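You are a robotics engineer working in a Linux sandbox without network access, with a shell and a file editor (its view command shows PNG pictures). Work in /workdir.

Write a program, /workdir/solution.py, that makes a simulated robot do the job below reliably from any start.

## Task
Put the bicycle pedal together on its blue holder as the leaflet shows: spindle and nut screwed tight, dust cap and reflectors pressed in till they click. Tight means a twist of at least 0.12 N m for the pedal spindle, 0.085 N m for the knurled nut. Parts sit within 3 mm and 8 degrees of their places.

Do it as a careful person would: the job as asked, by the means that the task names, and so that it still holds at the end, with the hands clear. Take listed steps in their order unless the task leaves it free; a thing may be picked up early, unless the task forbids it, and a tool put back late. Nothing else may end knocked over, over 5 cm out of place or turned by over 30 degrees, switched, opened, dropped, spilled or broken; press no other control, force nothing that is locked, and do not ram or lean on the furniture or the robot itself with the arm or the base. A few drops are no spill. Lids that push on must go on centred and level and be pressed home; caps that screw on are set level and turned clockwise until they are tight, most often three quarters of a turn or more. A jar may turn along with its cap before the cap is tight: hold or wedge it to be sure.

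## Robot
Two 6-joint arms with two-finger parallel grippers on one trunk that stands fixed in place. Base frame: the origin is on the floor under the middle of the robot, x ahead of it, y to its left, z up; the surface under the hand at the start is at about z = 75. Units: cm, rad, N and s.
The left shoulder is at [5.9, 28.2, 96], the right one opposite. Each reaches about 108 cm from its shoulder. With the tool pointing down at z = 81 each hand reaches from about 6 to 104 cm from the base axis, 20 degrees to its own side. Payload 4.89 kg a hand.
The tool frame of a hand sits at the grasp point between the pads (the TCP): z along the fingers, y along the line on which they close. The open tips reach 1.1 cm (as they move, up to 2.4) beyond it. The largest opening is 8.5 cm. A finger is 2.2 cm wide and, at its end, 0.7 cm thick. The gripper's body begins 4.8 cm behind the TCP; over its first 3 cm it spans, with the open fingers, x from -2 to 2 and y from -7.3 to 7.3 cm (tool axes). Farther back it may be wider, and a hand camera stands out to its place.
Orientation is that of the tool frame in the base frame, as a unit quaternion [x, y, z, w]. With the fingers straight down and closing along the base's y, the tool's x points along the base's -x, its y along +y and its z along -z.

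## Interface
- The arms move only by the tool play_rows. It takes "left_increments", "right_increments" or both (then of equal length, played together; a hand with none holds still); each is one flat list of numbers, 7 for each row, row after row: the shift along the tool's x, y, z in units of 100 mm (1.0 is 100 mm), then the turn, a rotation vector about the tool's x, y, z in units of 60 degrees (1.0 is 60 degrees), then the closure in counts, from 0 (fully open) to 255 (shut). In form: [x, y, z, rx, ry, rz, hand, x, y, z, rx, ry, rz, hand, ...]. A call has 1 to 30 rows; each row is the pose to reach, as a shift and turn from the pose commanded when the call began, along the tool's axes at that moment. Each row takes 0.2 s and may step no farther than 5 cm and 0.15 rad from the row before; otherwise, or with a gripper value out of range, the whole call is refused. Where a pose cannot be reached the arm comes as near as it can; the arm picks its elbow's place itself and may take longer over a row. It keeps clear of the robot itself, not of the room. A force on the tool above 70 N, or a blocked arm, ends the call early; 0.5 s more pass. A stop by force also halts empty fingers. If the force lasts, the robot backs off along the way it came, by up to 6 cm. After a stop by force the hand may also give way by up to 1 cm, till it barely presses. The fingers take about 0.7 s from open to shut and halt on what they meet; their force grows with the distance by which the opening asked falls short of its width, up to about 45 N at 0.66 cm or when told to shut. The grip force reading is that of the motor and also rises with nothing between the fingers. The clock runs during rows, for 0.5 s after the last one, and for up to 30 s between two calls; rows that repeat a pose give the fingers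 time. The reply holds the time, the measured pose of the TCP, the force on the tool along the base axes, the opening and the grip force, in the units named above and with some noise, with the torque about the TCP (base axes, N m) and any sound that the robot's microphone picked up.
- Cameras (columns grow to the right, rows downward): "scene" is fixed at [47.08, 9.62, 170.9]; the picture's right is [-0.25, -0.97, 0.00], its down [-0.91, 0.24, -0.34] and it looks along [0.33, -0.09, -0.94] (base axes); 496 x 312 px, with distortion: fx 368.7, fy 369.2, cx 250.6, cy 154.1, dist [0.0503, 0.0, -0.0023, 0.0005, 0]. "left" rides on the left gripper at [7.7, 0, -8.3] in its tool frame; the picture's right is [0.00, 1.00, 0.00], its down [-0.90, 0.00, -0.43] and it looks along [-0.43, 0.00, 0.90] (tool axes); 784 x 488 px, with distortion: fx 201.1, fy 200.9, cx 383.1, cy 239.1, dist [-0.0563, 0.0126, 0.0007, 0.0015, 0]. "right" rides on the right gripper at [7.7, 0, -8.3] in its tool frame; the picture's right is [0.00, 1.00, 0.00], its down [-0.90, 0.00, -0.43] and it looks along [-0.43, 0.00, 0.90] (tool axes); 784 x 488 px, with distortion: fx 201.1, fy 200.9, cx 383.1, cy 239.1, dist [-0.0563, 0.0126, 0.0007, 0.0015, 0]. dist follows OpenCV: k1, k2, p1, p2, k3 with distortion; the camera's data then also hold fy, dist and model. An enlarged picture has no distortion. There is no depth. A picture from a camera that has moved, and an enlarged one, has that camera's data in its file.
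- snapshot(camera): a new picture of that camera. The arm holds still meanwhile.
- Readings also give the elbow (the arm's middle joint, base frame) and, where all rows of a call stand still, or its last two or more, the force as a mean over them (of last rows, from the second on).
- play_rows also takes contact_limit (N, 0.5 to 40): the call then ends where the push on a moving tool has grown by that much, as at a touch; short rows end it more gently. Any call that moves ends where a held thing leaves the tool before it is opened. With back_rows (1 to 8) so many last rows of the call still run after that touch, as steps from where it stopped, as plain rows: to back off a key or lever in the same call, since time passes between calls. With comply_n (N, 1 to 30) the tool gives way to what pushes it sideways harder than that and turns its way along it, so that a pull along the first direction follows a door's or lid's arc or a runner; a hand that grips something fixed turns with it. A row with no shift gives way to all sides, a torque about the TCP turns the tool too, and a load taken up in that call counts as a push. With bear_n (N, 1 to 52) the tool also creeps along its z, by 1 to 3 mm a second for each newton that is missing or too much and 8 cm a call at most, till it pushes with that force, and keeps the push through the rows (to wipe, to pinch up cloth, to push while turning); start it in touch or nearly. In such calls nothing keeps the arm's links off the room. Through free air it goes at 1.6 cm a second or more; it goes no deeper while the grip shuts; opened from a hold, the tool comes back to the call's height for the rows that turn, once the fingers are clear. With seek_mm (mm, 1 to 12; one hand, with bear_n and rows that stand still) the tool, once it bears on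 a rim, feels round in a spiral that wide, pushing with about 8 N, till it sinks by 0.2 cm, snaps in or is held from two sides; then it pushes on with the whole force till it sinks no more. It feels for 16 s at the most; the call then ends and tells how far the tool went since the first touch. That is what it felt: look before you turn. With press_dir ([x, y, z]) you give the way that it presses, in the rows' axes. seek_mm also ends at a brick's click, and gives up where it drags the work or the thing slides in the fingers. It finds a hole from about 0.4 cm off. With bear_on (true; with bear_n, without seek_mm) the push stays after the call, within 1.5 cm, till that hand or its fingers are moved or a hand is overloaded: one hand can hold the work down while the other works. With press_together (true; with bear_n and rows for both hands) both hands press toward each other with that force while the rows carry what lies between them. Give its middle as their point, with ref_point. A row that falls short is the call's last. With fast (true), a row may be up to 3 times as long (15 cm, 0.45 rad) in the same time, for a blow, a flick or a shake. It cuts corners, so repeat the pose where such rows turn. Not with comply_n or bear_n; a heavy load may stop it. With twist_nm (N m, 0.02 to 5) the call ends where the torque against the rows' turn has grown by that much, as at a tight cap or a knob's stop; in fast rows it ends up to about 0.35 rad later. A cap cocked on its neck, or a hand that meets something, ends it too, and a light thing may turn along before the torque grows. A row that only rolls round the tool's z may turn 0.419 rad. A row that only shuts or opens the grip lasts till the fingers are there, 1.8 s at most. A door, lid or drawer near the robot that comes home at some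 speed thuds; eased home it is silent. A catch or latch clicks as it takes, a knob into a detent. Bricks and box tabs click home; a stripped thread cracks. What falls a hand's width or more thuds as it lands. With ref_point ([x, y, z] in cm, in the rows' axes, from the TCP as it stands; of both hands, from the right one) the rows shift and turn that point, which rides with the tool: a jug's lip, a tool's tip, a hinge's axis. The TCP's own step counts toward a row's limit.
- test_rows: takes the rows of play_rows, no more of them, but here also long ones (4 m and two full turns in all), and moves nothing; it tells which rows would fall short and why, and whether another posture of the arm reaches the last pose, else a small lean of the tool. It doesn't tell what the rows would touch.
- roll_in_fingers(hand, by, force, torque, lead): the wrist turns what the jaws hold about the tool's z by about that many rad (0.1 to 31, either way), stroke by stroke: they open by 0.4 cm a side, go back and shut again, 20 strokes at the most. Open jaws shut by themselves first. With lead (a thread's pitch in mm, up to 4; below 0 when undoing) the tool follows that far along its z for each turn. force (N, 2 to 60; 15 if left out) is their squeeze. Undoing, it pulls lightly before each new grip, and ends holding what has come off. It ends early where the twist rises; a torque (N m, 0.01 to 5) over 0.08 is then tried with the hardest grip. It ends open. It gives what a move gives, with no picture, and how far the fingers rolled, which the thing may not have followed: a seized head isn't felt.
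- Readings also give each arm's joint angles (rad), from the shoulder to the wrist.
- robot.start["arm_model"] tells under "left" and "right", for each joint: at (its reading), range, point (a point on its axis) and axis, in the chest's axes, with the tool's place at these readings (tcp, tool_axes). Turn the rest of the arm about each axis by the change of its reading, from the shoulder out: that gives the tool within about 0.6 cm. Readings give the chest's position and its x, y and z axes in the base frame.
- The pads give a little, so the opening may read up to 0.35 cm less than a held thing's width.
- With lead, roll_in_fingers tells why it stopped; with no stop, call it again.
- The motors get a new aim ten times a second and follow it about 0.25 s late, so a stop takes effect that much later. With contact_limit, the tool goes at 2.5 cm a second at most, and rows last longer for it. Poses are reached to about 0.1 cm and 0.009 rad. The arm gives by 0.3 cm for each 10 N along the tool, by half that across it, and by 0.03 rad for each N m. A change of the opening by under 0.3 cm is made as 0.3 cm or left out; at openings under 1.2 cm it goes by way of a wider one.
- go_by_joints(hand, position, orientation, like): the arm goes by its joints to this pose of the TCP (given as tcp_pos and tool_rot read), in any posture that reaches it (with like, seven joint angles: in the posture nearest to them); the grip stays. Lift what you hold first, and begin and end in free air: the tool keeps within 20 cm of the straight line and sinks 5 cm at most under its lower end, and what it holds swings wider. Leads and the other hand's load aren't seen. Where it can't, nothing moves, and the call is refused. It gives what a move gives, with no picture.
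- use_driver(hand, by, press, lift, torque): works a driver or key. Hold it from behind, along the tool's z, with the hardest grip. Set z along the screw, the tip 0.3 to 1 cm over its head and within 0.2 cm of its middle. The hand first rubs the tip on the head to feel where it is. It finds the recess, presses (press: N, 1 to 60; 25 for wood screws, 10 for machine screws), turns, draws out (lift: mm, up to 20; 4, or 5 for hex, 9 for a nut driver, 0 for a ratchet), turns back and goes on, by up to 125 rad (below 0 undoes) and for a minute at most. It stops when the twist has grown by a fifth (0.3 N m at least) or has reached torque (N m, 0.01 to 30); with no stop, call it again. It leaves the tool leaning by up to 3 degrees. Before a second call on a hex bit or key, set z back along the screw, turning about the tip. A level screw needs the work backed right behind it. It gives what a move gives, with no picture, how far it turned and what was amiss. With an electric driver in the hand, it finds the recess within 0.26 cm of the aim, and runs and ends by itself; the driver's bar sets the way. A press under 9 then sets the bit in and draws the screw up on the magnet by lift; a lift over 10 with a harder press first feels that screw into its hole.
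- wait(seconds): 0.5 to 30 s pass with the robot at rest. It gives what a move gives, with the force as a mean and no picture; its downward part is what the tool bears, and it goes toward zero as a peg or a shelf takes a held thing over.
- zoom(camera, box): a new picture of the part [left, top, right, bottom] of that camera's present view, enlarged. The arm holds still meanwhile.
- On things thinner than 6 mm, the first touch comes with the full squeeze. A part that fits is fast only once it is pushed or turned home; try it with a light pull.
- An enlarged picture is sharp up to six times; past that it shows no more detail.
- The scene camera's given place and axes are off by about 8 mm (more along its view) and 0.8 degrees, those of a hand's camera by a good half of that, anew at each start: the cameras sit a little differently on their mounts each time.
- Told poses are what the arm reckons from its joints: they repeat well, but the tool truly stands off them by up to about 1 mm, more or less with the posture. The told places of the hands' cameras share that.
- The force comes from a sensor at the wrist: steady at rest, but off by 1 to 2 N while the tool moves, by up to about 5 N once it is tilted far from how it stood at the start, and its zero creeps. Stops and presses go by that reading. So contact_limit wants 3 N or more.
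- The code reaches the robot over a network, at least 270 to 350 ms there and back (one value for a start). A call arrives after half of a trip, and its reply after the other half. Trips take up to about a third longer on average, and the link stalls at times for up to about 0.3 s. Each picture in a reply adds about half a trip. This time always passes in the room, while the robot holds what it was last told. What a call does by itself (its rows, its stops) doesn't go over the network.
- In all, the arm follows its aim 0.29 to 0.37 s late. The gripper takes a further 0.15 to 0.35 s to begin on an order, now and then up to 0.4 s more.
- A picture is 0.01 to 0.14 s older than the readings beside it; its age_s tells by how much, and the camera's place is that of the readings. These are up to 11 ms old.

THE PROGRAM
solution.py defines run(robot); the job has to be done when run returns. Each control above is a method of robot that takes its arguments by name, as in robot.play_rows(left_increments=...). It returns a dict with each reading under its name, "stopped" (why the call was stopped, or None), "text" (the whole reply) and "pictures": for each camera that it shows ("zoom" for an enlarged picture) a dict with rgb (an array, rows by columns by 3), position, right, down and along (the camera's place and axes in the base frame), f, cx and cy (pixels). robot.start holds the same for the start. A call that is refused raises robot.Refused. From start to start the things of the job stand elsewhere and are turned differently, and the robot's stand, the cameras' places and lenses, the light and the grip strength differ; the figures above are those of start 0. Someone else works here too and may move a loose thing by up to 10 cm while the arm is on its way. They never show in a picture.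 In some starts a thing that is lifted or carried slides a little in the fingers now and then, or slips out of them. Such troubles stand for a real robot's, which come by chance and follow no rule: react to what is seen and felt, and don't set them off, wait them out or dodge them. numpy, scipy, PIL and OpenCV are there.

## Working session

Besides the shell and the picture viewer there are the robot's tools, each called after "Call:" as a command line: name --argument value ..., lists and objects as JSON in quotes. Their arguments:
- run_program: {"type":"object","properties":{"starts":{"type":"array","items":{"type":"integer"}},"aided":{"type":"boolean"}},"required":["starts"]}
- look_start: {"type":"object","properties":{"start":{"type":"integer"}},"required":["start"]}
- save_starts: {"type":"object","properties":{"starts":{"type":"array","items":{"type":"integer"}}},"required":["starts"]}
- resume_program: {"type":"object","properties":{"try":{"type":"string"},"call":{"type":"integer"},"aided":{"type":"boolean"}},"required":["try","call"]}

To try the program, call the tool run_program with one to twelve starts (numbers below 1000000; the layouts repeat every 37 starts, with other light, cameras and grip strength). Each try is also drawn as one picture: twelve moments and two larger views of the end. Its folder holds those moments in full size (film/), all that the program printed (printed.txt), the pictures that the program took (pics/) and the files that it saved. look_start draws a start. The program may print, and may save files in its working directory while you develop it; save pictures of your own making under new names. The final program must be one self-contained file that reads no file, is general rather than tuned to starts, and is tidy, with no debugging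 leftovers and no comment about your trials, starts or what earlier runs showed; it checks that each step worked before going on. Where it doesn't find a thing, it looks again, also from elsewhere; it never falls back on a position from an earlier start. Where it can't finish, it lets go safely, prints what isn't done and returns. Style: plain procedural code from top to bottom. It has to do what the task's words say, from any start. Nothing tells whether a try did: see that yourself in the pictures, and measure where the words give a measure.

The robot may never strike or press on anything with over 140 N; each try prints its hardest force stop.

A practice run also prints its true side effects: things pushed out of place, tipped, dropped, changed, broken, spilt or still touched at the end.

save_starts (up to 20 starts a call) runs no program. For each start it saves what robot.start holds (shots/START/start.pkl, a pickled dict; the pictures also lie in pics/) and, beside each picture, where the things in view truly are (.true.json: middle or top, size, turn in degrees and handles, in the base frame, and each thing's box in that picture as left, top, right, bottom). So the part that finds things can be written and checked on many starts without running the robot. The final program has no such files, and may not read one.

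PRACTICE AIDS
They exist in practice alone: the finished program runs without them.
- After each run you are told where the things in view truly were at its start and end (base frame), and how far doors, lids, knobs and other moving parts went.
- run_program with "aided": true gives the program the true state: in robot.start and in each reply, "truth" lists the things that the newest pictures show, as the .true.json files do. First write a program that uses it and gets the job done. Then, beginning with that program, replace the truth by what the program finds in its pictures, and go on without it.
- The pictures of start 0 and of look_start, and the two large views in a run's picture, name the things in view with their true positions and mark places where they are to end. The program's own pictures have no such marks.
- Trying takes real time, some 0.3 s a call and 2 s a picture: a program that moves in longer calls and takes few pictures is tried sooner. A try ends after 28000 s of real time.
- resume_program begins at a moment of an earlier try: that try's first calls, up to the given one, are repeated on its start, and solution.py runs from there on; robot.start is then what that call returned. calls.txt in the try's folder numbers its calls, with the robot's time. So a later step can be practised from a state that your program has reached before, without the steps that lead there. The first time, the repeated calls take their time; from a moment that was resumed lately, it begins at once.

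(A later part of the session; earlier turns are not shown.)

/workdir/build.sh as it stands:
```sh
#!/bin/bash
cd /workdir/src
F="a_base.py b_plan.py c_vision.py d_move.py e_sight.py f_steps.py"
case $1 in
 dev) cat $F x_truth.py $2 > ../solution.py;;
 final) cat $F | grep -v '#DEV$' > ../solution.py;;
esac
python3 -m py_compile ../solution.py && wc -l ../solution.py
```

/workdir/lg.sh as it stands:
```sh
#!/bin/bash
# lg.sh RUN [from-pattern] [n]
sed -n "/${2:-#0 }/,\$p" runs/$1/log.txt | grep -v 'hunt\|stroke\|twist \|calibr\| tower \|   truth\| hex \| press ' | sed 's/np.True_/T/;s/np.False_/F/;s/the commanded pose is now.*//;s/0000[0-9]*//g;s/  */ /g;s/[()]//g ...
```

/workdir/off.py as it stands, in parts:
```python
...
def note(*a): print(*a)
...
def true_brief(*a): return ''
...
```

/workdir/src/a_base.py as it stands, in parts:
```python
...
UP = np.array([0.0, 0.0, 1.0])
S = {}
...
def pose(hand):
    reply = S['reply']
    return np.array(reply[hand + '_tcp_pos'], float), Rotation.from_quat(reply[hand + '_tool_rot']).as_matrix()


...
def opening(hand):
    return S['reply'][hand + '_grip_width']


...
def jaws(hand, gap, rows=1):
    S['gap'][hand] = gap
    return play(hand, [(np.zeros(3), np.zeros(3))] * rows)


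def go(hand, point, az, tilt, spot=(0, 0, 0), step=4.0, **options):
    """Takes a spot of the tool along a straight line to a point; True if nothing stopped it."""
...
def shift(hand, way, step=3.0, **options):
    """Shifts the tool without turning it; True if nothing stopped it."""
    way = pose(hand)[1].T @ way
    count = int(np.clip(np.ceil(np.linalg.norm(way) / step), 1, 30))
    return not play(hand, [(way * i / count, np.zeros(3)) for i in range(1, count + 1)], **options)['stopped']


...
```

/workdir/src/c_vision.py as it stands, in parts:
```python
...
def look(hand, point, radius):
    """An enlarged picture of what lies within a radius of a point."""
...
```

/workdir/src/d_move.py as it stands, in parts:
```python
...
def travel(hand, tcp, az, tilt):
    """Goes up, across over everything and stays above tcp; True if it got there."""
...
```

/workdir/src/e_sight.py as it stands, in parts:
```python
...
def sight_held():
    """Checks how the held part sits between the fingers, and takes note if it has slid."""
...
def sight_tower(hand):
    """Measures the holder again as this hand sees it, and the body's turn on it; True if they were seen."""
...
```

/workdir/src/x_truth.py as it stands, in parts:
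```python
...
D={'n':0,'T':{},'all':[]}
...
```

```bash
cd /workdir && cat src/x_truth.py src/z_slip.py resume.py; ls runs | tail -20
```

```text
# ---- dev shim
import pickle, traceback, inspect
np.set_printoptions(precision=2, suppress=True, linewidth=220)
NAMES={'seal ring':'seal','spacer sleeve':'sleeve','pedal body':'body','pedal spindle':'spindle','knurled nut':'nut','dust cap':'cap','pedal reflector':'reflector','pedal holder':'holder'}
D={'n':0,'T':{},'all':[]}
def begin_log():
    D['log']=open('log.txt','w'); D['calls']=open('moves.txt','w')
    take_truth(S['robot'].start)
def note(*a):
    t=f"#{D['n']} t={S['reply'].get('time_s',0):.0f} "+' '.join(str(x) for x in a).replace('np.float64','').replace('array','').replace('\n','')
    D['log'].write(t+'\n'); D['log'].flush(); D['calls'].write(t+'\n')
def tname(t): return NAMES.get(t['name'],t['name'])
def take_truth(reply):
    D['truth']=reply.get('truth') or []
    for t in D['truth']:
        D['all']=[u for u in D['all'] if u['name']!=t['name'] or (tname(t)=='reflector' and np.linalg.norm(np.subtract(u['centre'],t['centre']))>1)]+[t]
def log_call(control,arguments,reply):
    D['n']+=1
    if reply.get('pictures'): take_truth(reply)
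    if 'left_tcp_pos' in reply and control!='zoom':
        h=next((x for x in SIDE if x+'_increments' in arguments),S['busy'])
        notes=[l[:150] for l in reply['text'].split('\n') if not l.startswith(('left_','right_','chest','time_s','left joints','right joints','stops so far')) and l.strip()]
        opts={k:v for k,v in arguments.items() if k in('contact_limit','bear_n','twist_nm','seek_mm','comply_n')}
        az,tilt=angles(h)
        D['calls'].write(f"#{D['n']} t={reply['time_s']:.1f} {h[0]} n={len(arguments.get(h+'_increments',[]))//7} {opts or ''} p={pose(h)[0]} az={az:.1f} tilt={tilt:.1f} F={reply[h+'_force']} M={reply[h+'_moment']} w={opening(h)} g={reply[h+'_grasp_force']} {notes or ''}\n"); D['calls'].flush()
        odd=[l for l in notes if not any(k in l for k in('torque grew','changed by as much'))]
        if odd: note('   text',odd)
def true_of(name,near=None,pool='truth'):
    c=[t for t in D[pool] if tname(t)==kind(name)]
    if near is not None: c.sort(key=lambda t:np.linalg.norm(np.array(t['centre'][:2])-near[:2]))
    return c[0] if c else None
def brief(t): return t and f"{tname(t)}:{t['centre']} z{t['foot_top_z'][0]} y{t['yaw']:.0f} t{t['tilt']}"
def true_brief(name): return brief(true_of(name))
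def true_error(name,p,Q,pool='truth'):
    t=true_of(name,p,pool)
    if t is None: return None
    return p+Q[:,2]*height(name)/2-t['centre'], t['tilt'], wrap(heading(Q[:,0])-t['yaw'],SYMMETRY.get(kind(name),1e-3))
def note_hunt(name,found):
    sc,p,Q=max(found,key=lambda f:f[0])
    if p is None: return note('hunt',name,'nothing')
    w=max([f for f in found[1:] if np.linalg.norm(f[1][:2]-p[:2])>2.5],key=lambda f:f[0],default=(0,p))
    e=true_error(name,p,Q,'all')
    note('hunt',name,len(found),f'{sc:.2f}',p-S['holder'][0],f'up {Q[2,2]:.1f}','err',e and (e[0],e[1],round(e[2])),f'| other {w[0]:.2f}',w[1]-S['holder'][0],'WRONG' if e and np.linalg.norm(e[0])>1.2 else '')
def note_sight(hand,name,score,p,Q):
    e=true_error(name,p,Q); L=tool_axes(angles(hand)[0],0)
    if e: D['sighterr']=e[0]@pose(hand)[1]
    note('sight',name,hand[0],f'{score:.2f}','err',e and (e[0]@L*[1,1,-1],e[1],round(e[2],1)),'OFF' if e and np.linalg.norm(e[0])>0.45 else '')
def note_held(s0,d0):
    hand,name,foot,axes=S['held']; tcp,R=pose(hand); e=true_error(name,tcp+R@foot,R@axes)
    d=e and -e[0]@R+D.get('sighterr',np.zeros(3))
    note('held',name,f'{s0:.2f}',d0,'true slide',e and (d,e[1],round(e[2],1)),'SLID' if e and (np.linalg.norm(d)>0.22 or 1.5<e[1]<178) else '')
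def note_truth():
    if 'truth' not in S['robot'].start: return
    call('snapshot',camera=S['busy'])
    note('   truth',' | '.join(brief(t) for t in D['truth'] if tname(t) in [kind(n) for n in S['fitted']][-2:]+['holder']))
def keep(hand,pic):
    tag=next(f.function for f in inspect.stack()[2:] if f.function not in('look','close_look'))
    state={k:S.get(k) for k in S if k not in('robot','reply','hulls')}
    pic={k:v for k,v in pic.items() if k!='rgb'}
    name=next((f.frame.f_locals['name'] for f in inspect.stack()[2:5] if 'name' in f.frame.f_locals),'')
    pickle.dump(dict(n=D['n'],tag=tag,name=name,hand=hand,pic=pic,pose=pose(hand),width=opening(hand),truth=D['truth'],state=state),open(f"v{D['n']:04d}_{tag}.pkl",'wb'))
def note_step(name):
    note('=====',name)
    pickle.dump({k:S.get(k) for k in S if k not in('robot','reply','hulls')},open(f"s{D['n']:04d}.pkl",'wb'))
def note_examine(name,score,p,Q):
    e=true_error(name,p,Q); t=true_of(name,p)
    note('examine',name,f'{score:.2f}',p-S['holder'][0],f'tilt {np.degrees(np.arccos(np.clip(Q[2,2],-1,1))):.0f}','leans' if settled(S['busy'],name,p,Q) is None else '','err',e and (e[0],e[1]))
_line_up=line_up
def line_up(hand,name,entry):
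    rng=D.setdefault('rng',np.random.default_rng(int(abs(S['robot'].start['right_tcp_pos'][0]*1000+S['robot'].start['left_tcp_pos'][1]*77))))
    if name in D.setdefault('dropped',set()) or name not in D.get('drop',PARTS): return _line_up(hand,name,entry)
    D['dropped'].add(name)
    rise(hand,travel_height(pose(hand)[1]))
    p=pose(hand)[0]; az,tilt=angles(hand); way=(goal_of(name)[0]-p)*[1,1,0]; L=np.linalg.norm(way)
    a=rng.uniform(0,max(1,L-6))
    go(hand,p+way*a/L,az,tilt)
    S['gap'][hand]=held_width()+1.2
    go(hand,p+way*min(0.95,(a+7)/L),az,tilt,step=2.0)
    note('DROP',name,p+way*a/L-S['holder'][0])
    S['gap'][hand]=0
    lost()
    return None
# usage: resume.py RUN N [extra.py] [vN]  -> builds solution.py that continues from step-start state N of RUN
import sys,pickle,base64,subprocess,glob,re
run,n=sys.argv[1],int(sys.argv[2])
if len(sys.argv)>4: st=pickle.load(open(glob.glob(f'/workdir/runs/{run}/v{int(sys.argv[4]):04d}_*.pkl')[0],'rb'))['state']
else: st=pickle.load(open(f'/workdir/runs/{run}/s{n:04d}.pkl','rb'))
name=[l for l in open(f'/workdir/runs/{run}/log.txt') if l.startswith(f'#{n} ') and '=====' in l][-1].split('===== ')[1].strip()
src=f'''
import base64
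def resumed(steps):
    S.update(pickle.loads(base64.b64decode({base64.b64encode(pickle.dumps(st))!r})))
    D['n']={n}; S.get('fixtures') and S.pop('stands'); S.setdefault('stands',{{('seal' if abs(f[0][0]['z'][0]+1)<.01 else i):f for i,f in enumerate(S.get('fixtures') or []) if hull([pc.update(prism(pc['corners'],*pc['z'],pc['colour'])) or pc for pc in f[0]]).max()<12}})
    steps=steps[[s[0] for s in steps].index({name!r}):]
    return D.get('then',list)(steps)
'''
extra=open('/workdir/src/'+sys.argv[3]).read() if len(sys.argv)>3 and sys.argv[3]!='-' else ''
open('/workdir/src/z_tmp.py','w').write(src+extra+"\nD['steps']=resumed\n")
subprocess.run(['/workdir/build.sh','dev','z_tmp.py'])
print(name,list(st))
025_start40
025_start41
025_start43
025_start45
025_start48
025_start50
026_start7
027_start7
028_start39
028_start44
028_start52
028_start53
029_start54
029_start55
029_start56
029_start74
030_start54
030_start55
030_start56
030_start74
```

```bash
cd /workdir && ./lg.sh 030_start55 '===== seal' 60; grep -n '^#2[0-3][0-9] ' runs/030_start55/moves.txt | cut -c1-260 | head -60
```

```text
#179 t=389 ===== seal ring
#179 t=389 plan seal 'left', T, 0.2, 0.0, 25, [0. , 0. , 1.9], 3.5 [78.08 20.88 77.33]
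#183 t=396 sight seal l 0.87 err [-0.07, -0.01, 0.12], 0, 0.0 
#186 t=400 sight seal l 0.85 err [-0.06, -0.01, 0.09], 0, 0.0 
#190 t=407 text ['heard: thud']
#190 t=407 DROP seal [-6.34 21.16 16.58]
#191 t=409 LOST seal
#195 t=414 fitted seal 0.06 [-0.05 -0. 4.53] 89.7 seal:[78.5, 18.7, 76.4] z76.2 y-91 t0
#199 t=417 fitted seal 0.06 [-0.03 0.01 4.48] 89.7 seal:[78.5, 18.7, 76.4] z76.2 y-91 t0
#207 t=433 examine seal 0.85 [-5.43 19.78 0.11] tilt 0 err [ 0.09, -0.04, 0.23], 0
#207 t=433 plan seal 'left', False, 0.2, -80.0, 0, [0. , 0. , 2.18], 3.5 [78.59 18.66 76.32]
#210 t=447 sight seal l 0.80 err [-0.05, 0.11, 0.12], 0, 0.0 
#213 t=451 sight seal l 0.75 err [-0.07, 0.1 , 0.12], 0, 0.0 
#226 t=475 examine seal 0.84 [-5.33 19.84 0.1 ] tilt 1 err [ 0.1 , -0.08, 0.22], 0
#226 t=475 plan seal 'left', False, 0.2, 100.0, 0, [0. , 0. , 2.18], 3.5 [78.7 18.72 76.32]
#230 t=494 sight seal l 0.83 err [ 0.11, -0.04, 0.14], 0, -0.0 
#233 t=498 sight seal l 0.83 err [ 0.15, -0.04, 0.15], 0, -0.0 
#245 t=521 examine seal 0.86 [-5.45 19.82 0.51] tilt 179 err [ 0.07, -0.1 , 0.25], 0
#245 t=521 plan seal 'left', False, 0.2, -110.0, 6, [0.13, 0. , 2.18], 3.5 [78.57 18.7 76.32]
#248 t=536 sight seal l 0.78 err [-0.09, 0.16, 0.11], 0, -0.0 
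#251 t=539 sight seal l 0.73 err [-0.1 , 0.17, 0.11], 0, -0.0 
#263 t=562 examine seal 0.85 [-5.36 19.77 0.5 ] tilt 179 err [ 0.06, -0.05, 0.25], 0
#263 t=562 plan seal 'left', False, 0.2, -60.0, 15, [0.33, 0. , 2.18], 3.5 [78.66 18.65 76.32]
#266 t=576 sight seal l 0.79 err [-0.07, 0.05, 0.11], 0, 0.0 
#269 t=580 sight seal l 0.76 err [-0.08, 0.07, 0.11], 0, 0.0 
#282 t=603 examine seal 0.85 [-5.09 19.64 0.52] tilt 179 err [ 0.03, -0.08, 0.26], 0
#282 t=603 plan seal 'left', False, 0.2, -50.0, 0, [0. , 0. , 1.98], 3.5 [78.93 18.52 76.32]
#285 t=617 sight seal l 0.82 err [-0.08, 0.01, 0.13], 0, 0.0 
#288 t=621 sight seal l 0.85 err [-0.07, -0.03, 0.12], 0, 0.0 
#299 t=640 examine seal 0.84 [-5.1 19.62 0.08] tilt 1 err [ 0.02, -0.1 , 0.21], 0
#299 t=640 plan seal 'left', False, 0.2, 130.0, 0, [0. , 0. , 1.98], 3.5 [78.92 18.5 76.32]
#303 t=660 sight seal l 0.82 err [0.09, 0.08, 0.13], 0, 0.0 
#306 t=664 sight seal l 0.83 err [0.11, 0.09, 0.13], 0, 0.0 
#317 t=686 examine seal 0.81 [-5.09 19.63 0.51] tilt 179 err [ 0.02, -0.09, 0.25], 0
#317 t=686 plan seal 'left', False, 0.2, 90.0, 15, [0.33, 0. , 2.18], 3.5 [78.92 18.51 76.32]
#320 t=704 sight seal l 0.82 err [ 0.07, -0.02, 0.13], 0, 0.0 
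#323 t=708 sight seal l 0.82 err [0.1 , 0. , 0.12], 0, 0.0 
#325 t=711 text ['stopped in row 1 left hand: the force on the tool passed its limit at 85 N the readings are from after the stop; 
#335 t=730 examine seal 0.83 [-4.5 19.85 0.5 ] tilt 180 err [ 0.02, -0.07, 0.24], 0
#335 t=730 plan seal 'left', False, 0.2, -30.0, 15, [0.33, 0. , 2.18], 3.5 [79.52 18.73 76.32]
#338 t=744 sight seal l 0.80 err [-0.05, -0.01, 0.11], 0, 0.0 
#341 t=748 sight seal l 0.82 err [-0.04, -0.01, 0.11], 0, 0.0 
#343 t=752 text ['stopped in row 1 left hand: the held thing left the tool; 
#353 t=769 examine seal 0.83 [-3.53 20.72 0.11] tilt 0 err [ 0.09, -0.1 , 0.23], 0
#353 t=769 plan seal 'left', False, 0.2, -20.0, 0, [0. , 0. , 2.18], 3.5 [80.49 19.6 76.32]
#356 t=786 sight seal l 0.83 err [-0.12, -0.03, 0.13], 0, 0.0 
#359 t=789 sight seal l 0.84 err [-0.12, -0.02, 0.12], 0, 0.0 
#371 t=810 examine seal 0.81 [-3.55 20.71 0.49] tilt 179 err [ 0.07, -0.11, 0.23], 0
#371 t=810 plan seal 'left', False, 0.2, 0.0, 15, [0.33, 0. , 2.18], 3.5 [80.47 19.59 76.32]
#374 t=827 sight seal l 0.82 err [-0.1 , -0.07, 0.11], 0, 0.0 
#377 t=831 sight seal l 0.83 err [-0.08, -0.07, 0.12], 0, 0.0 
#379 t=835 text ['stopped in row 1 left hand: the force on the tool passed its limit at 112 N the readings are from after the stop; 
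#389 t=851 examine seal 0.84 [-3.16 19.89 0.46] tilt 180 err [ 0.06, -0.04, 0.21], 0
#389 t=851 plan seal 'left', False, 0.2, 10.0, 0, [0. , 0. , 2.18], 2.9 [80.86 18.76 76.32]
#392 t=868 sight seal l 0.85 err [-0.05, -0.03, 0.12], 0, 0.0 
#395 t=872 sight seal l 0.86 err [-0.03, 0. , 0.11], 0, 0.0 
#407 t=893 examine seal 0.83 [-3.15 19.8 0.5 ] tilt 179 err [ 0.07, -0.12, 0.24], 0
#407 t=893 plan seal 'left', False, 0.2, 120.0, 15, [0.33, 0. , 2.18], 3.5 [80.87 18.68 76.32]
#411 t=915 sight seal l 0.80 err [0.16, 0.02, 0.11], 0, -0.0 
#414 t=918 sight seal l 0.80 err [0.13, 0.04, 0.11], 0, -0.0 
229:#200 t=421.3 l n=5  p=[ 76.18  13.32 100.06] az=0.1 tilt=20.0 F=[0.2, 1.5, 0.2] M=[-0.17, 0.07, -0.05] w=0.0 g=27.0 
230:#202 t=423.2 l n=2  p=[ 75.85  18.73 101.17] az=0.0 tilt=20.1 F=[0.0, 1.4, 0.1] M=[-0.16, 0.01, -0.05] w=0.0 g=25.8 
231:#204 t=426.9 l n=11  p=[ 76.92  15.16 101.08] az=70.0 tilt=20.0 F=[-0.5, 0.6, 1.7] M=[-0.12, -0.03, 0.0] w=0.0 g=26.7 
232:#206 t=432.6 l n=21  p=[ 77.01  21.45 101.12] az=-70.3 tilt=20.2 F=[1.2, 0.8, -1.6] M=[-0.19, 0.15, -0.07] w=0.0 g=26.9 
233:#207 t=433 examine seal 0.85 [-5.43 19.78  0.11] tilt 0  err (([ 0.09, -0.04,  0.23]), 0)
234:#207 t=433 plan seal ('left', False, 0.2, (-80.0), 0, ([0.  , 0.  , 2.18]), (3.50000000038)) [78.59 18.66 76.32]
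235:#208 t=445.4 l n=4  p=[78.59 18.66 92.67] az=-79.9 tilt=-0.2 F=[0.6, 0.5, -0.3] M=[-0.07, 0.07, 0.02] w=3.48 g=0.1 
236:#209 t=447.4 l n=5  p=[78.58 18.66 81.37] az=-79.9 tilt=-0.2 F=[0.3, 0.0, 0.1] M=[-0.01, 0.04, 0.01] w=3.48 g=0.0 
237:#210 t=447 sight seal l 0.80 err (([-0.05,  0.11,  0.12]), 0, (0.0)) 
238:#211 t=449.2 l n=1  p=[78.57 18.63 80.4 ] az=-80.3 tilt=0.2 F=[0.2, -0.1, 0.2] M=[0.02, 0.03, 0.02] w=3.48 g=0.1 
239:#212 t=450.9 l n=4 {'contact_limit': 6} p=[78.61 18.7  78.68] az=-79.8 tilt=0.1 F=[0.6, -0.2, 0.0] M=[0.04, 0.08, 0.03] w=3.48 g=0.1 
240:#213 t=451 sight seal l 0.75 err (([-0.07,  0.1 ,  0.12]), 0, (0.0)) 
241:#214 t=453.4 l n=4 {'contact_limit': 4} p=[78.64 18.7  78.59] az=-79.8 tilt=0.1 F=[-0.5, 0.0, 3.6] M=[0.08, 0.06, 0.01] w=3.48 g=0.0 
242:#215 t=455.5 l n=1  p=[78.7  18.7  78.71] az=-79.8 tilt=0.0 F=[0.1, 0.7, 7.8] M=[0.02, 0.12, 0.0] w=1.2 g=32.7 
243:#216 t=457.5 l n=1  p=[78.7 18.7 78.7] az=-79.8 tilt=0.0 F=[0.4, -0.1, -0.1] M=[0.01, 0.06, 0.01] w=3.48 g=0.0 
244:#217 t=459.5 l n=5  p=[78.7  18.7  92.36] az=-79.8 tilt=0.1 F=[0.7, -0.3, -0.3] M=[0.04, 0.11, 0.0] w=3.48 g=0.1 
245:#218 t=460.6 l n=1  p=[78.7  18.7  92.66] az=-79.8 tilt=0.0 F=[0.5, 0.2, 0.1] M=[-0.02, 0.06, 0.01] w=3.48 g=0.1 
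246:#219 t=464.0 l n=12  p=[ 75.17  18.61 100.1 ] az=0.1 tilt=19.7 F=[0.3, 1.6, -0.1] M=[-0.2, 0.06, -0.07] w=0.0 g=26.5 
247:#221 t=465.7 l n=1  p=[ 75.76  18.92 101.14] az=0.1 tilt=20.0 F=[0.1, 2.2, 0.3] M=[-0.27, 0.03, -0.09] w=0.0 g=26.1 
248:#223 t=469.2 l n=10  p=[ 76.89  15.67 101.08] az=70.0 tilt=19.8 F=[-0.4, 0.8, 1.4] M=[-0.14, -0.02, -0.01] w=0.0 g=26.8 
249:#225 t=474.7 l n=20  p=[ 76.97  22.14 101.14] az=-70.3 tilt=20.0 F=[1.0, 0.7, -1.7] M=[-0.19, 0.12, -0.04] w=0.0 g=26.6 
250:#226 t=475 examine seal 0.84 [-5.33 19.84  0.1 ] tilt 1  err (([ 0.1 , -0.08,  0.22]), 0)
251:#226 t=475 plan seal ('left', False, 0.2, (100.0), 0, ([0.  , 0.  , 2.18]), (3.50000000038)) [78.7  18.72 76.32]
252:#227 t=491.0 l n=24  p=[78.64 18.88 93.02] az=93.3 tilt=0.8 F=[0.2, 0.1, -0.1] M=[-0.02, 0.04, 0.02] w=3.48 g=0.1 
253:#228 t=492.2 l n=1  p=[78.71 18.66 92.7 ] az=99.8 tilt=0.3 F=[0.4, -0.2, 0.1] M=[0.04, 0.06, 0.03] w=3.48 g=0.0 
254:#229 t=494.2 l n=5  p=[78.68 18.69 81.45] az=100.3 tilt=-0.1 F=[0.3, -0.4, 0.2] M=[0.06, 0.03, 0.02] w=3.48 g=0.1 
255:#230 t=494 sight seal l 0.83 err (([ 0.11, -0.04,  0.14]), 0, (-0.0)) 
256:#231 t=496.0 l n=1  p=[78.7  18.71 80.45] az=99.8 tilt=-0.4 F=[0.3, -0.2, -0.1] M=[0.03, 0.04, 0.01] w=3.48 g=0.0 
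257:#232 t=497.8 l n=4 {'contact_limit': 6} p=[78.56 18.67 78.67] az=99.7 tilt=0.3 F=[0.4, 0.1, 0.1] M=[-0.02, 0.05, 0.03] w=3.48 g=0.1 
258:#233 t=498 sight seal l 0.83 err (([ 0.15, -0.04,  0.15]), 0, (-0.0)) 
259:#234 t=500.4 l n=4 {'contact_limit': 4} p=[78.57 18.68 78.56] az=99.7 tilt=0.2 F=[-0.1, 0.3, 0.7] M=[-0.02, -0.02, 0.03] w=3.48 g=0.1 ["stopped in row 4 (left hand): the force on the tool changed by as much as was asked; the commanded pose now lies on the 
260:#235 t=502.2 l n=1  p=[78.58 18.67 78.66] az=100.2 tilt=0.2 F=[-0.2, 0.2, 3.0] M=[-0.05, 0.04, 0.01] w=1.2 g=33.1 
261:#236 t=503.8 l n=1  p=[78.6  18.67 78.56] az=100.2 tilt=0.2 F=[0.5, 0.0, 0.1] M=[0.01, 0.07, 0.03] w=3.48 g=0.0 
262:#237 t=505.7 l n=5  p=[78.59 18.69 92.69] az=100.2 tilt=0.2 F=[0.4, 0.0, -0.2] M=[0.01, 0.06, 0.0] w=3.48 g=0.2 
263:#238 t=509.8 l n=15  p=[ 75.29  18.68 100.12] az=-0.2 tilt=20.0 F=[0.3, 1.9, 0.1] M=[-0.24, 0.08, -0.07] w=0.0 g=26.1 
```

```bash
cd /workdir && grep '^#1[89][0-9] ' runs/030_start55/moves.txt | cut -c1-200 | head -20; echo; grep -h -B1 -A0 'n=1  p=.*g=[3-4][0-9]' runs/030_start55/moves.txt | grep -v ' w=0.0 ' | sed -n '/#215/,$p' | cut -c1-330 | grep -v '^--' | head -40
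```

```text
#180 t=391.6 l n=4  p=[83.66 -1.06 93.03] az=-12.4 tilt=30.3 F=[0.6, 2.7, -0.4] M=[-0.31, 0.09, -0.19] w=3.19 g=0.0 
#181 t=394.0 l n=6  p=[77.35 20.9  92.86] az=-0.2 tilt=24.7 F=[0.3, 2.0, -0.1] M=[-0.22, 0.04, -0.1] w=3.53 g=0.0 
#182 t=396.0 l n=5  p=[77.4  20.89 81.98] az=-0.2 tilt=24.7 F=[-0.1, 2.5, 0.2] M=[-0.3, 0.04, -0.11] w=3.53 g=0.1 
#183 t=396 sight seal l 0.87 err (([-0.07, -0.01,  0.12]), 0, (0.0)) 
#184 t=397.9 l n=1  p=[77.19 20.96 80.95] az=0.2 tilt=25.1 F=[0.6, 2.6, 0.2] M=[-0.31, 0.12, -0.12] w=3.53 g=0.0 
#185 t=399.7 l n=4 {'contact_limit': 6} p=[77.27 20.97 79.23] az=0.2 tilt=25.4 F=[0.2, 2.0, 0.3] M=[-0.24, 0.07, -0.09] w=3.53 g=0.1 
#186 t=400 sight seal l 0.85 err (([-0.06, -0.01,  0.09]), 0, (0.0)) 
#187 t=402.4 l n=1  p=[77.27 20.97 79.26] az=0.2 tilt=25.4 F=[0.1, 1.8, 0.3] M=[-0.23, 0.05, -0.08] w=2.28 g=33.4 
#188 t=404.4 l n=5  p=[77.32 21.06 92.91] az=0.2 tilt=25.3 F=[0.0, 2.3, 0.0] M=[-0.26, 0.02, -0.11] w=2.28 g=32.6 
#189 t=405.6 l n=1  p=[77.65 20.05 92.95] az=0.2 tilt=25.4 F=[0.5, 2.5, 0.1] M=[-0.3, 0.12, -0.12] w=2.28 g=33.0 
#190 t=407.3 l n=4  p=[79.61 13.31 92.88] az=0.2 tilt=25.3 F=[0.2, 2.6, -0.1] M=[-0.32, 0.06, -0.13] w=3.48 g=0.0 ['heard: thud']
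#190 t=407    text ['heard: thud']
#190 t=407 DROP seal [-6.34 21.16 16.58]
#191 t=408.9 l n=1  p=[79.63 13.27 92.91] az=0.2 tilt=25.4 F=[0.4, 2.6, 0.0] M=[-0.31, 0.08, -0.13] w=0.0 g=26.3 
#191 t=409 LOST seal
#192 t=411.6 l n=4  p=[82.86 -1.01 97.23] az=-0.2 tilt=14.7 F=[0.0, 0.9, -0.2] M=[-0.11, 0.0, -0.01] w=6.05 g=0.1 
#193 t=413.7 l n=1  p=[82.97 -1.17 97.22] az=-0.2 tilt=14.7 F=[0.0, 1.2, -0.4] M=[-0.17, 0.01, -0.02] w=6.05 g=0.0 
#194 t=414 tower left 0.93 [84.03 -1.11 76.33] -0.3 holder:[84.0, -1.0, 78.0] z76.2 y-90 t0
#195 t=414 fitted seal 0.06 [-0.05 -0.    4.53] 89.7 seal:[78.5, 18.7, 76.4] z76.2 y-91 t0
#196 t=416.2 l n=1  p=[82.97 -1.11 97.13] az=0.1 tilt=15.3 F=[0.3, 0.8, 0.3] M=[-0.09, 0.06, -0.02] w=6.05 g=0.1 

#215 t=455.5 l n=1  p=[78.7  18.7  78.71] az=-79.8 tilt=0.0 F=[0.1, 0.7, 7.8] M=[0.02, 0.12, 0.0] w=1.2 g=32.7 
#234 t=500.4 l n=4 {'contact_limit': 4} p=[78.57 18.68 78.56] az=99.7 tilt=0.2 F=[-0.1, 0.3, 0.7] M=[-0.02, -0.02, 0.03] w=3.48 g=0.1 ["stopped in row 4 (left hand): the force on the tool changed by as much as was asked; the commanded pose now lies on the row's line, as far along as th"]
#235 t=502.2 l n=1  p=[78.58 18.67 78.66] az=100.2 tilt=0.2 F=[-0.2, 0.2, 3.0] M=[-0.05, 0.04, 0.01] w=1.2 g=33.1 
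#252 t=541.7 l n=4 {'contact_limit': 4} p=[78.66 18.74 78.66] az=-110.1 tilt=5.8 F=[0.4, 0.1, 0.3] M=[-0.01, 0.06, 0.01] w=3.48 g=0.0 ["stopped in row 4 (left hand): the force on the tool changed by as much as was asked; the commanded pose now lies on the row's line, as far along as th"]
#253 t=543.5 l n=1  p=[78.66 18.75 78.8 ] az=-110.1 tilt=5.8 F=[0.3, 0.2, 2.2] M=[-0.04, 0.12, 0.0] w=1.2 g=32.8 
#288 t=621 sight seal l 0.85 err (([-0.07, -0.03,  0.12]), 0, (0.0)) 
#289 t=623.3 l n=1  p=[78.91 18.53 78.72] az=-50.1 tilt=-0.0 F=[-1.0, 0.6, 3.6] M=[-0.09, 0.08, 0.0] w=1.2 g=33.0 
#306 t=664 sight seal l 0.83 err (([0.11, 0.09, 0.13]), 0, (0.0)) 
#307 t=666.5 l n=1  p=[78.99 18.52 78.69] az=129.9 tilt=0.3 F=[2.2, 1.8, 4.9] M=[-0.01, 0.07, 0.0] w=1.2 g=33.0 
#360 t=792.1 l n=4 {'contact_limit': 4} p=[80.46 19.63 78.55] az=-19.6 tilt=-0.0 F=[0.5, -0.2, 0.7] M=[0.01, 0.09, 0.01] w=3.48 g=0.2 ["stopped in row 4 (left hand): the force on the tool changed by as much as was asked; the commanded pose now lies on the row's line, as far along as th"]
#361 t=793.6 l n=1  p=[80.44 19.62 78.73] az=-19.6 tilt=-0.0 F=[-0.2, 0.4, 4.1] M=[0.02, 0.11, 0.0] w=1.15 g=32.6 
#396 t=874.8 l n=5 {'contact_limit': 4} p=[80.88 18.74 78.61] az=9.9 tilt=0.1 F=[0.0, 0.0, 0.8] M=[0.03, 0.04, 0.01] w=2.88 g=0.2 ["stopped in row 5 (left hand): the force on the tool changed by as much as was asked; the commanded pose now lies on the row's line, as far along as th"]
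#397 t=876.5 l n=1  p=[80.91 18.77 78.74] az=9.9 tilt=0.1 F=[0.3, 0.2, 2.6] M=[0.01, 0.08, 0.01] w=1.2 g=32.5 
```

```bash
cd /workdir && sed -n '210,218p' runs/030_start55/calls.txt | cut -c1-150; cat > src/z_exp.py <<'EOF'

def exp():
    hand='left'
    def snap(tag):
        p,R=pose(hand)
        v=look(hand,p+R@[0,0,2.2],2.5)
        cv2.imwrite(f'e_{tag}.png',np.clip(v['rgb'][...,::-1],0,255).astype(np.uint8))
        note(tag,opening(hand),S['reply'][hand+'_grasp_force'],S['reply'][hand+'_force'],pose(hand)[0],true_brief('seal'))
    snap('0')
    for g in (2.3,2.0,1.7):
        jaws(hand,g); snap(f'g{g}')
        shift(hand,UP*1.5,step=0.5); snap(f'g{g}up')
        shift(hand,-UP*1.5,step=0.5)
    jaws(hand,0); snap('shut')
    shift(hand,UP*1.5,step=0.5); snap('shutup')
D['then']=lambda steps:[('exp',exp)]
EOF
python3 resume.py 030_start55 179 z_exp.py 213
```

```text
210 447.7 s zoom
211 449.2 s play_rows
212 450.9 s play_rows
213 451.3 s zoom
214 453.4 s play_rows
215 455.5 s play_rows
216 457.5 s play_rows
217 459.5 s play_rows
218 460.6 s play_rows
1827 ../solution.py
seal ring ['gap', 'stands', 'loose', 'fitted', 'busy', 'held', 'slots', 'holder', 'board', 'mistakes', 'failed', 'tint', 'mount', 'last seen']
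```

Call:
resume_program --try "030_start55" --call 214 --aided true

```text
start 55: the program ran to its end; ended at 484 s after 23 calls; force stops 0; side effects: pd seal is still touched; picture: runs/031_start55/film.png
truly, at the start (base frame, cm): seal ring middle [78.0, 21.0, 77.4], turned -90.0 degrees; large bearing middle [87.0, 28.0, 77.4], turned -90.0 degrees; spacer sleeve middle [92.6, 13.0, 78.7], turned 12.0 degrees; pedal body middle [86.6, -18.0, 79.2], turned -56.0 degrees; small bearing middle [78.0, -14.0, 77.4], turned -90.0 degrees; pedal spindle middle [87.0, 14.0, 82.0], turned -90.0 degrees; knurled nut middle [78.0, -22.0, 77.2], turned -90.0 degrees; dust cap middle [74.7, -39.3, 77.2], turned -98.0 degrees; pedal reflector middle [87.5, -31.0, 79.1], turned -90.0 degrees; pedal reflector middle [92.5, -31.0, 79.1], turned -90.0 degrees; pedal holder middle [84.0, -1.0, 78.0], turned -90.0 degrees; pedal project board middle [84.0, -1.0, 76.7], turned -90.0 degrees
truly, at the end (base frame, cm): seal ring middle [45.4, 48.0, 97.9], turned -2.0 degrees; large bearing middle [87.0, 28.0, 77.4], turned -90.0 degrees; spacer sleeve middle [92.6, 13.0, 78.7], turned 12.0 degrees; pedal body middle [86.6, -18.0, 79.2], turned -56.0 degrees; small bearing middle [78.0, -14.0, 77.4], turned -90.0 degrees; pedal spindle middle [84.0, -1.0, 83.9], turned -70.0 degrees; knurled nut middle [78.0, -22.0, 77.2], turned -90.0 degrees; dust cap middle [74.7, -39.3, 77.2], turned -98.0 degrees; pedal reflector middle [87.5, -31.0, 79.1], turned -90.0 degrees; pedal reflector middle [92.5, -31.0, 79.1], turned -90.0 degrees
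The pedal is assembled.
```

```bash
cd /workdir && cat runs/031_start55/log.txt | cut -c1-200; ls runs/031_start55; cat mont.py | head -20
```

```text
#179 t=453 ===== exp
#180 t=453 0 3.48 0.2 [-0.5, 0.0, 3.6] [78.64 18.69 78.55] seal:[78.5, 18.7, 76.4] z76.2 y-91 t0
#182 t=456 g2.3 2.28 0.0 [-0.5, 0.6, 7.7] [78.73 18.71 78.64] seal:[78.7, 18.8, 76.4] z76.2 y-90 t0
#184 t=459 g2.3up 2.28 0.1 [0.5, 0.0, -0.7] [78.7  18.71 79.84] seal:[78.6, 18.8, 76.4] z76.2 y-89 t0
#187 t=463 g2.0 2.04 3.2 [-1.9, -0.4, 8.5] [78.57 18.69 78.67] seal:[78.5, 18.7, 76.4] z76.2 y-87 t0
#189 t=465 g2.0up 1.99 1.3 [0.3, -0.1, -0.5] [78.63 18.76 79.83] seal:[78.6, 18.8, 77.6] z77.3 y-87 t0
#192 t=469 g1.7 1.68 4.6 [-4.4, 0.5, 9.4] [78.56 18.73 78.67] seal:[78.5, 18.8, 76.4] z76.2 y-86 t0
#194 t=471 g1.7up 1.68 5.0 [0.2, -0.3, -0.5] [78.62 18.71 79.82] seal:[78.6, 18.8, 77.6] z77.4 y-86 t0
#197 t=475 shut 1.2 28.8 [-1.6, 0.6, 9.0] [78.61 18.71 78.69] seal:[78.6, 18.8, 76.4] z76.2 y-82 t0
#199 t=478 shutup 1.2 28.7 [0.2, 0.1, -0.6] [78.62 18.71 79.87] seal:[78.6, 18.8, 77.6] z77.4 y-82 t0
#200 t=478    truth spindle:[84.0, -1.0, 83.9] z78.6 y-70 t0 | holder:[84.0, -1.0, 78.0] z76.2 y-90 t0
calls.txt
e_0.png
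e_g1.7.png
e_g1.7up.png
e_g2.0.png
e_g2.0up.png
e_g2.3.png
e_g2.3up.png
e_shut.png
e_shutup.png
film
film.png
log.txt
moves.txt
pics
printed.txt
s0179.pkl
solution.py
v0180_snap.pkl
v0182_snap.pkl
v0184_snap.pkl
v0187_snap.pkl
v0189_snap.pkl
v0192_snap.pkl
v0194_snap.pkl
v0197_snap.pkl
v0199_snap.pkl
import sys,cv2,numpy as np
def mont(files,out,cols=2,scale=1.0):
    ims=[cv2.imread(f) if isinstance(f,str) else f for f in files]
    ims=[cv2.resize(i,None,fx=scale,fy=scale,interpolation=cv2.INTER_CUBIC if scale>1 else cv2.INTER_AREA) for i in ims]
    h=max(i.shape[0] for i in ims);w=max(i.shape[1] for i in ims)
    rows=(len(ims)+cols-1)//cols
    M=np.zeros((rows*h,cols*w,3),np.uint8)
    for k,i in enumerate(ims):
        M[k//cols*h:k//cols*h+i.shape[0],k%cols*w:k%cols*w+i.shape[1]]=i
    cv2.imwrite(out,M)
if __name__=='__main__':
    mont(sys.argv[4:],sys.argv[1],int(sys.argv[2]),float(sys.argv[3]))
```

```bash
cd /workdir/runs/031_start55 && python3 ../../mont.py /workdir/dev/m.png 3 0.6 e_0.png e_g2.0up.png e_g1.7up.png e_shut.png e_shutup.png
```

```text
(no output)
```

View /workdir/dev/m.png

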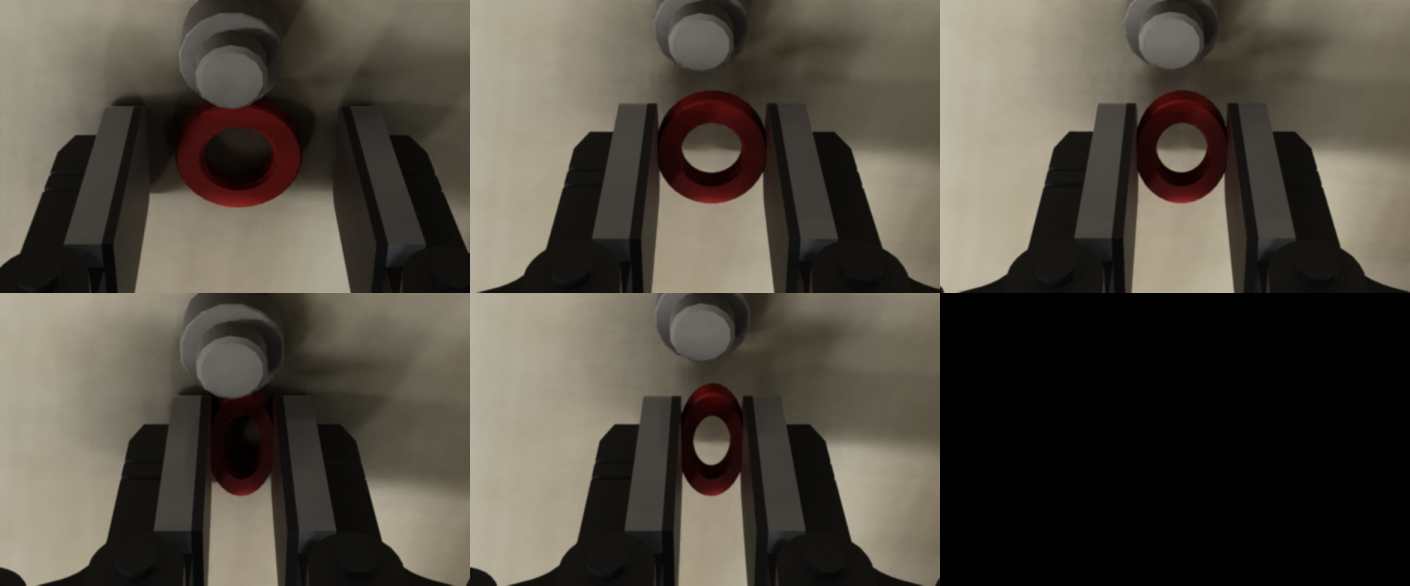

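```bash
cd /workdir && cat > src/z_exp.py <<'EOF'

def exp():
    hand='left'
    def snap(tag):
        v=look(hand,S['holder'][0]+UP*5.5,2.5)
        cv2.imwrite(f'e_{tag}.png',np.clip(v['rgb'][...,::-1],0,255).astype(np.uint8))
        note(tag,opening(hand),S['reply'][hand+'_grasp_force'],S['reply'][hand+'_force'],pose(hand)[0],true_brief('seal'))
    jaws(hand,2.05)
    tcp,R=pose(hand)
    S['held']=hand,'seal',np.array([0,0,2.3]),R.T
    S['loose'].pop('seal',None)
    c=S['holder'][0]
    travel(hand,c+UP*16,0,0)
    sight_held(); sight_tower(hand); c=S['holder'][0]
    foot=S['held'][2]
    for k,off in enumerate([(0,0),(0.15,0),(0,0.15),(-0.15,0.1),(0.2,-0.1),(0,-0.2),(-0.22,0),(0.1,0.1)]):
        go(hand,c+[0,0,13.3],0,0,foot,step=1.0)
        go(hand,c+[0,0,8],0,0,foot,step=0.4,contact_limit=8)
        go(hand,c+[off[0],off[1],6.1],0,0,foot,step=0.4,contact_limit=8)
        snap(f'{k}a')
        S['held']=None
        jaws(hand,3.1,rows=3)
        snap(f'{k}b')
        break
D['then']=lambda steps:[('exp',exp)]
EOF
python3 resume.py 030_start55 179 z_exp.py 213
```

```text
1836 ../solution.py
seal ring ['gap', 'stands', 'loose', 'fitted', 'busy', 'held', 'slots', 'holder', 'board', 'mistakes', 'failed', 'tint', 'mount', 'last seen']
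```

Call:
resume_program --try "030_start55" --call 214 --aided true

```text
start 55: the program ran to its end; ended at 479 s after 14 calls; force stops 0; side effects: none; picture: runs/032_start55/film.png
truly, at the start (base frame, cm): seal ring middle [78.0, 21.0, 77.4], turned -90.0 degrees; large bearing middle [87.0, 28.0, 77.4], turned -90.0 degrees; spacer sleeve middle [92.6, 13.0, 78.7], turned 12.0 degrees; pedal body middle [86.6, -18.0, 79.2], turned -56.0 degrees; small bearing middle [78.0, -14.0, 77.4], turned -90.0 degrees; pedal spindle middle [87.0, 14.0, 82.0], turned -90.0 degrees; knurled nut middle [78.0, -22.0, 77.2], turned -90.0 degrees; dust cap middle [74.7, -39.3, 77.2], turned -98.0 degrees; pedal reflector middle [87.5, -31.0, 79.1], turned -90.0 degrees; pedal reflector middle [92.5, -31.0, 79.1], turned -90.0 degrees; pedal holder middle [84.0, -1.0, 78.0], turned -90.0 degrees; pedal project board middle [84.0, -1.0, 76.7], turned -90.0 degrees
truly, at the end (base frame, cm): seal ring middle [84.0, -1.1, 81.9], turned -8.0 degrees; large bearing middle [87.0, 28.0, 77.4], turned -90.0 degrees; spacer sleeve middle [92.6, 13.0, 78.7], turned 12.0 degrees; pedal body middle [86.6, -18.0, 79.2], turned -56.0 degrees; small bearing middle [78.0, -14.0, 77.4], turned -90.0 degrees; pedal spindle middle [84.0, -1.0, 83.9], turned -70.0 degrees; knurled nut middle [78.0, -22.0, 77.2], turned -90.0 degrees; dust cap middle [74.7, -39.3, 77.2], turned -98.0 degrees; pedal reflector middle [87.5, -31.0, 79.1], turned -90.0 degrees; pedal reflector middle [92.5, -31.0, 79.1], turned -90.0 degrees
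The pedal is assembled.
```

```bash
cd /workdir && R=$(ls -d runs/*_start55 | tail -1) && cat $R/moves.txt | cut -c1-200 | head -24; cd $R && python3 ../../mont.py /workdir/dev/m.png 2 0.7 e_0a.png e_0b.png
```

```text
#179 t=453 ===== exp
#180 t=455.3 l n=1  p=[78.62 18.69 78.66] az=-79.8 tilt=-0.0 F=[-0.8, 0.0, 0.7] M=[-0.01, 0.02, 0.0] w=2.09 g=1.0 ['stopped in row 1 (left hand): the held thing left the tool; the commanded pose is no
#180 t=455    text ['stopped in row 1 (left hand): the held thing left the tool; the commanded pose is now the measured one']
#181 t=457.3 l n=5  p=[78.64 18.69 92.69] az=-79.8 tilt=-0.0 F=[0.8, 0.0, -0.4] M=[0.0, 0.12, -0.01] w=2.04 g=1.2 
#182 t=460.7 l n=12  p=[83.98 -1.18 92.75] az=-0.2 tilt=0.1 F=[0.2, 0.0, 0.0] M=[-0.03, 0.03, 0.01] w=2.04 g=1.3 
#183 t=461 held seal 0.49 [0.04 0.03 0.  ] true slide (([0.08, 0.07, 0.24]), 0, (-0.0)) SLID
#184 t=461 tower left 0.91 [84.04 -1.11 76.33] -0.2 holder:[84.0, -1.0, 78.0] z76.2 y-90 t0
#185 t=463.1 l n=1  p=[84.09 -1.07 91.9 ] az=0.2 tilt=-0.0 F=[0.1, 0.1, 0.1] M=[-0.02, 0.02, 0.01] w=2.04 g=1.9 
#186 t=466.9 l n=14 {'contact_limit': 8} p=[84.07 -1.1  86.64] az=0.2 tilt=0.0 F=[0.4, 0.0, -0.1] M=[0.0, 0.05, 0.02] w=2.28 g=6.7 
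#187 t=468.9 l n=5 {'contact_limit': 8} p=[84.06 -1.12 84.74] az=-0.3 tilt=-0.0 F=[0.0, 0.1, 0.3] M=[-0.01, -0.01, 0.01] w=2.28 g=7.0 
#188 t=469 0a 2.28 7.0 [0.0, 0.1, 0.3] [84.06 -1.12 84.74] seal:[84.0, -1.1, 82.5] z82.3 y-11 t0
#189 t=471.4 l n=3  p=[84.09 -1.12 84.66] az=-0.3 tilt=-0.0 F=[0.3, 0.2, 0.2] M=[-0.03, 0.03, 0.02] w=3.12 g=0.0 
#190 t=471 0b 3.12 0.0 [0.3, 0.2, 0.2] [84.09 -1.12 84.66] seal:[84.0, -1.1, 81.9] z81.2 y-8 t21
#191 t=471    truth spindle:[84.0, -1.0, 83.9] z78.6 y-70 t0 | holder:[84.0, -1.0, 78.0] z76.2 y-90 t0
#192 t=474.0 l n=3  p=[84.1  -1.19 92.7 ] az=-0.3 tilt=-0.0 F=[-0.1, -0.3, -0.5] M=[0.04, 0.0, 0.0] w=3.12 g=0.0 
#193 t=478.4 l n=16  p=[ 44.87  47.9  100.17] az=-0.1 tilt=10.1 F=[0.7, 0.6, 0.3] M=[-0.07, 0.11, 0.0] w=3.12 g=0.1 
```

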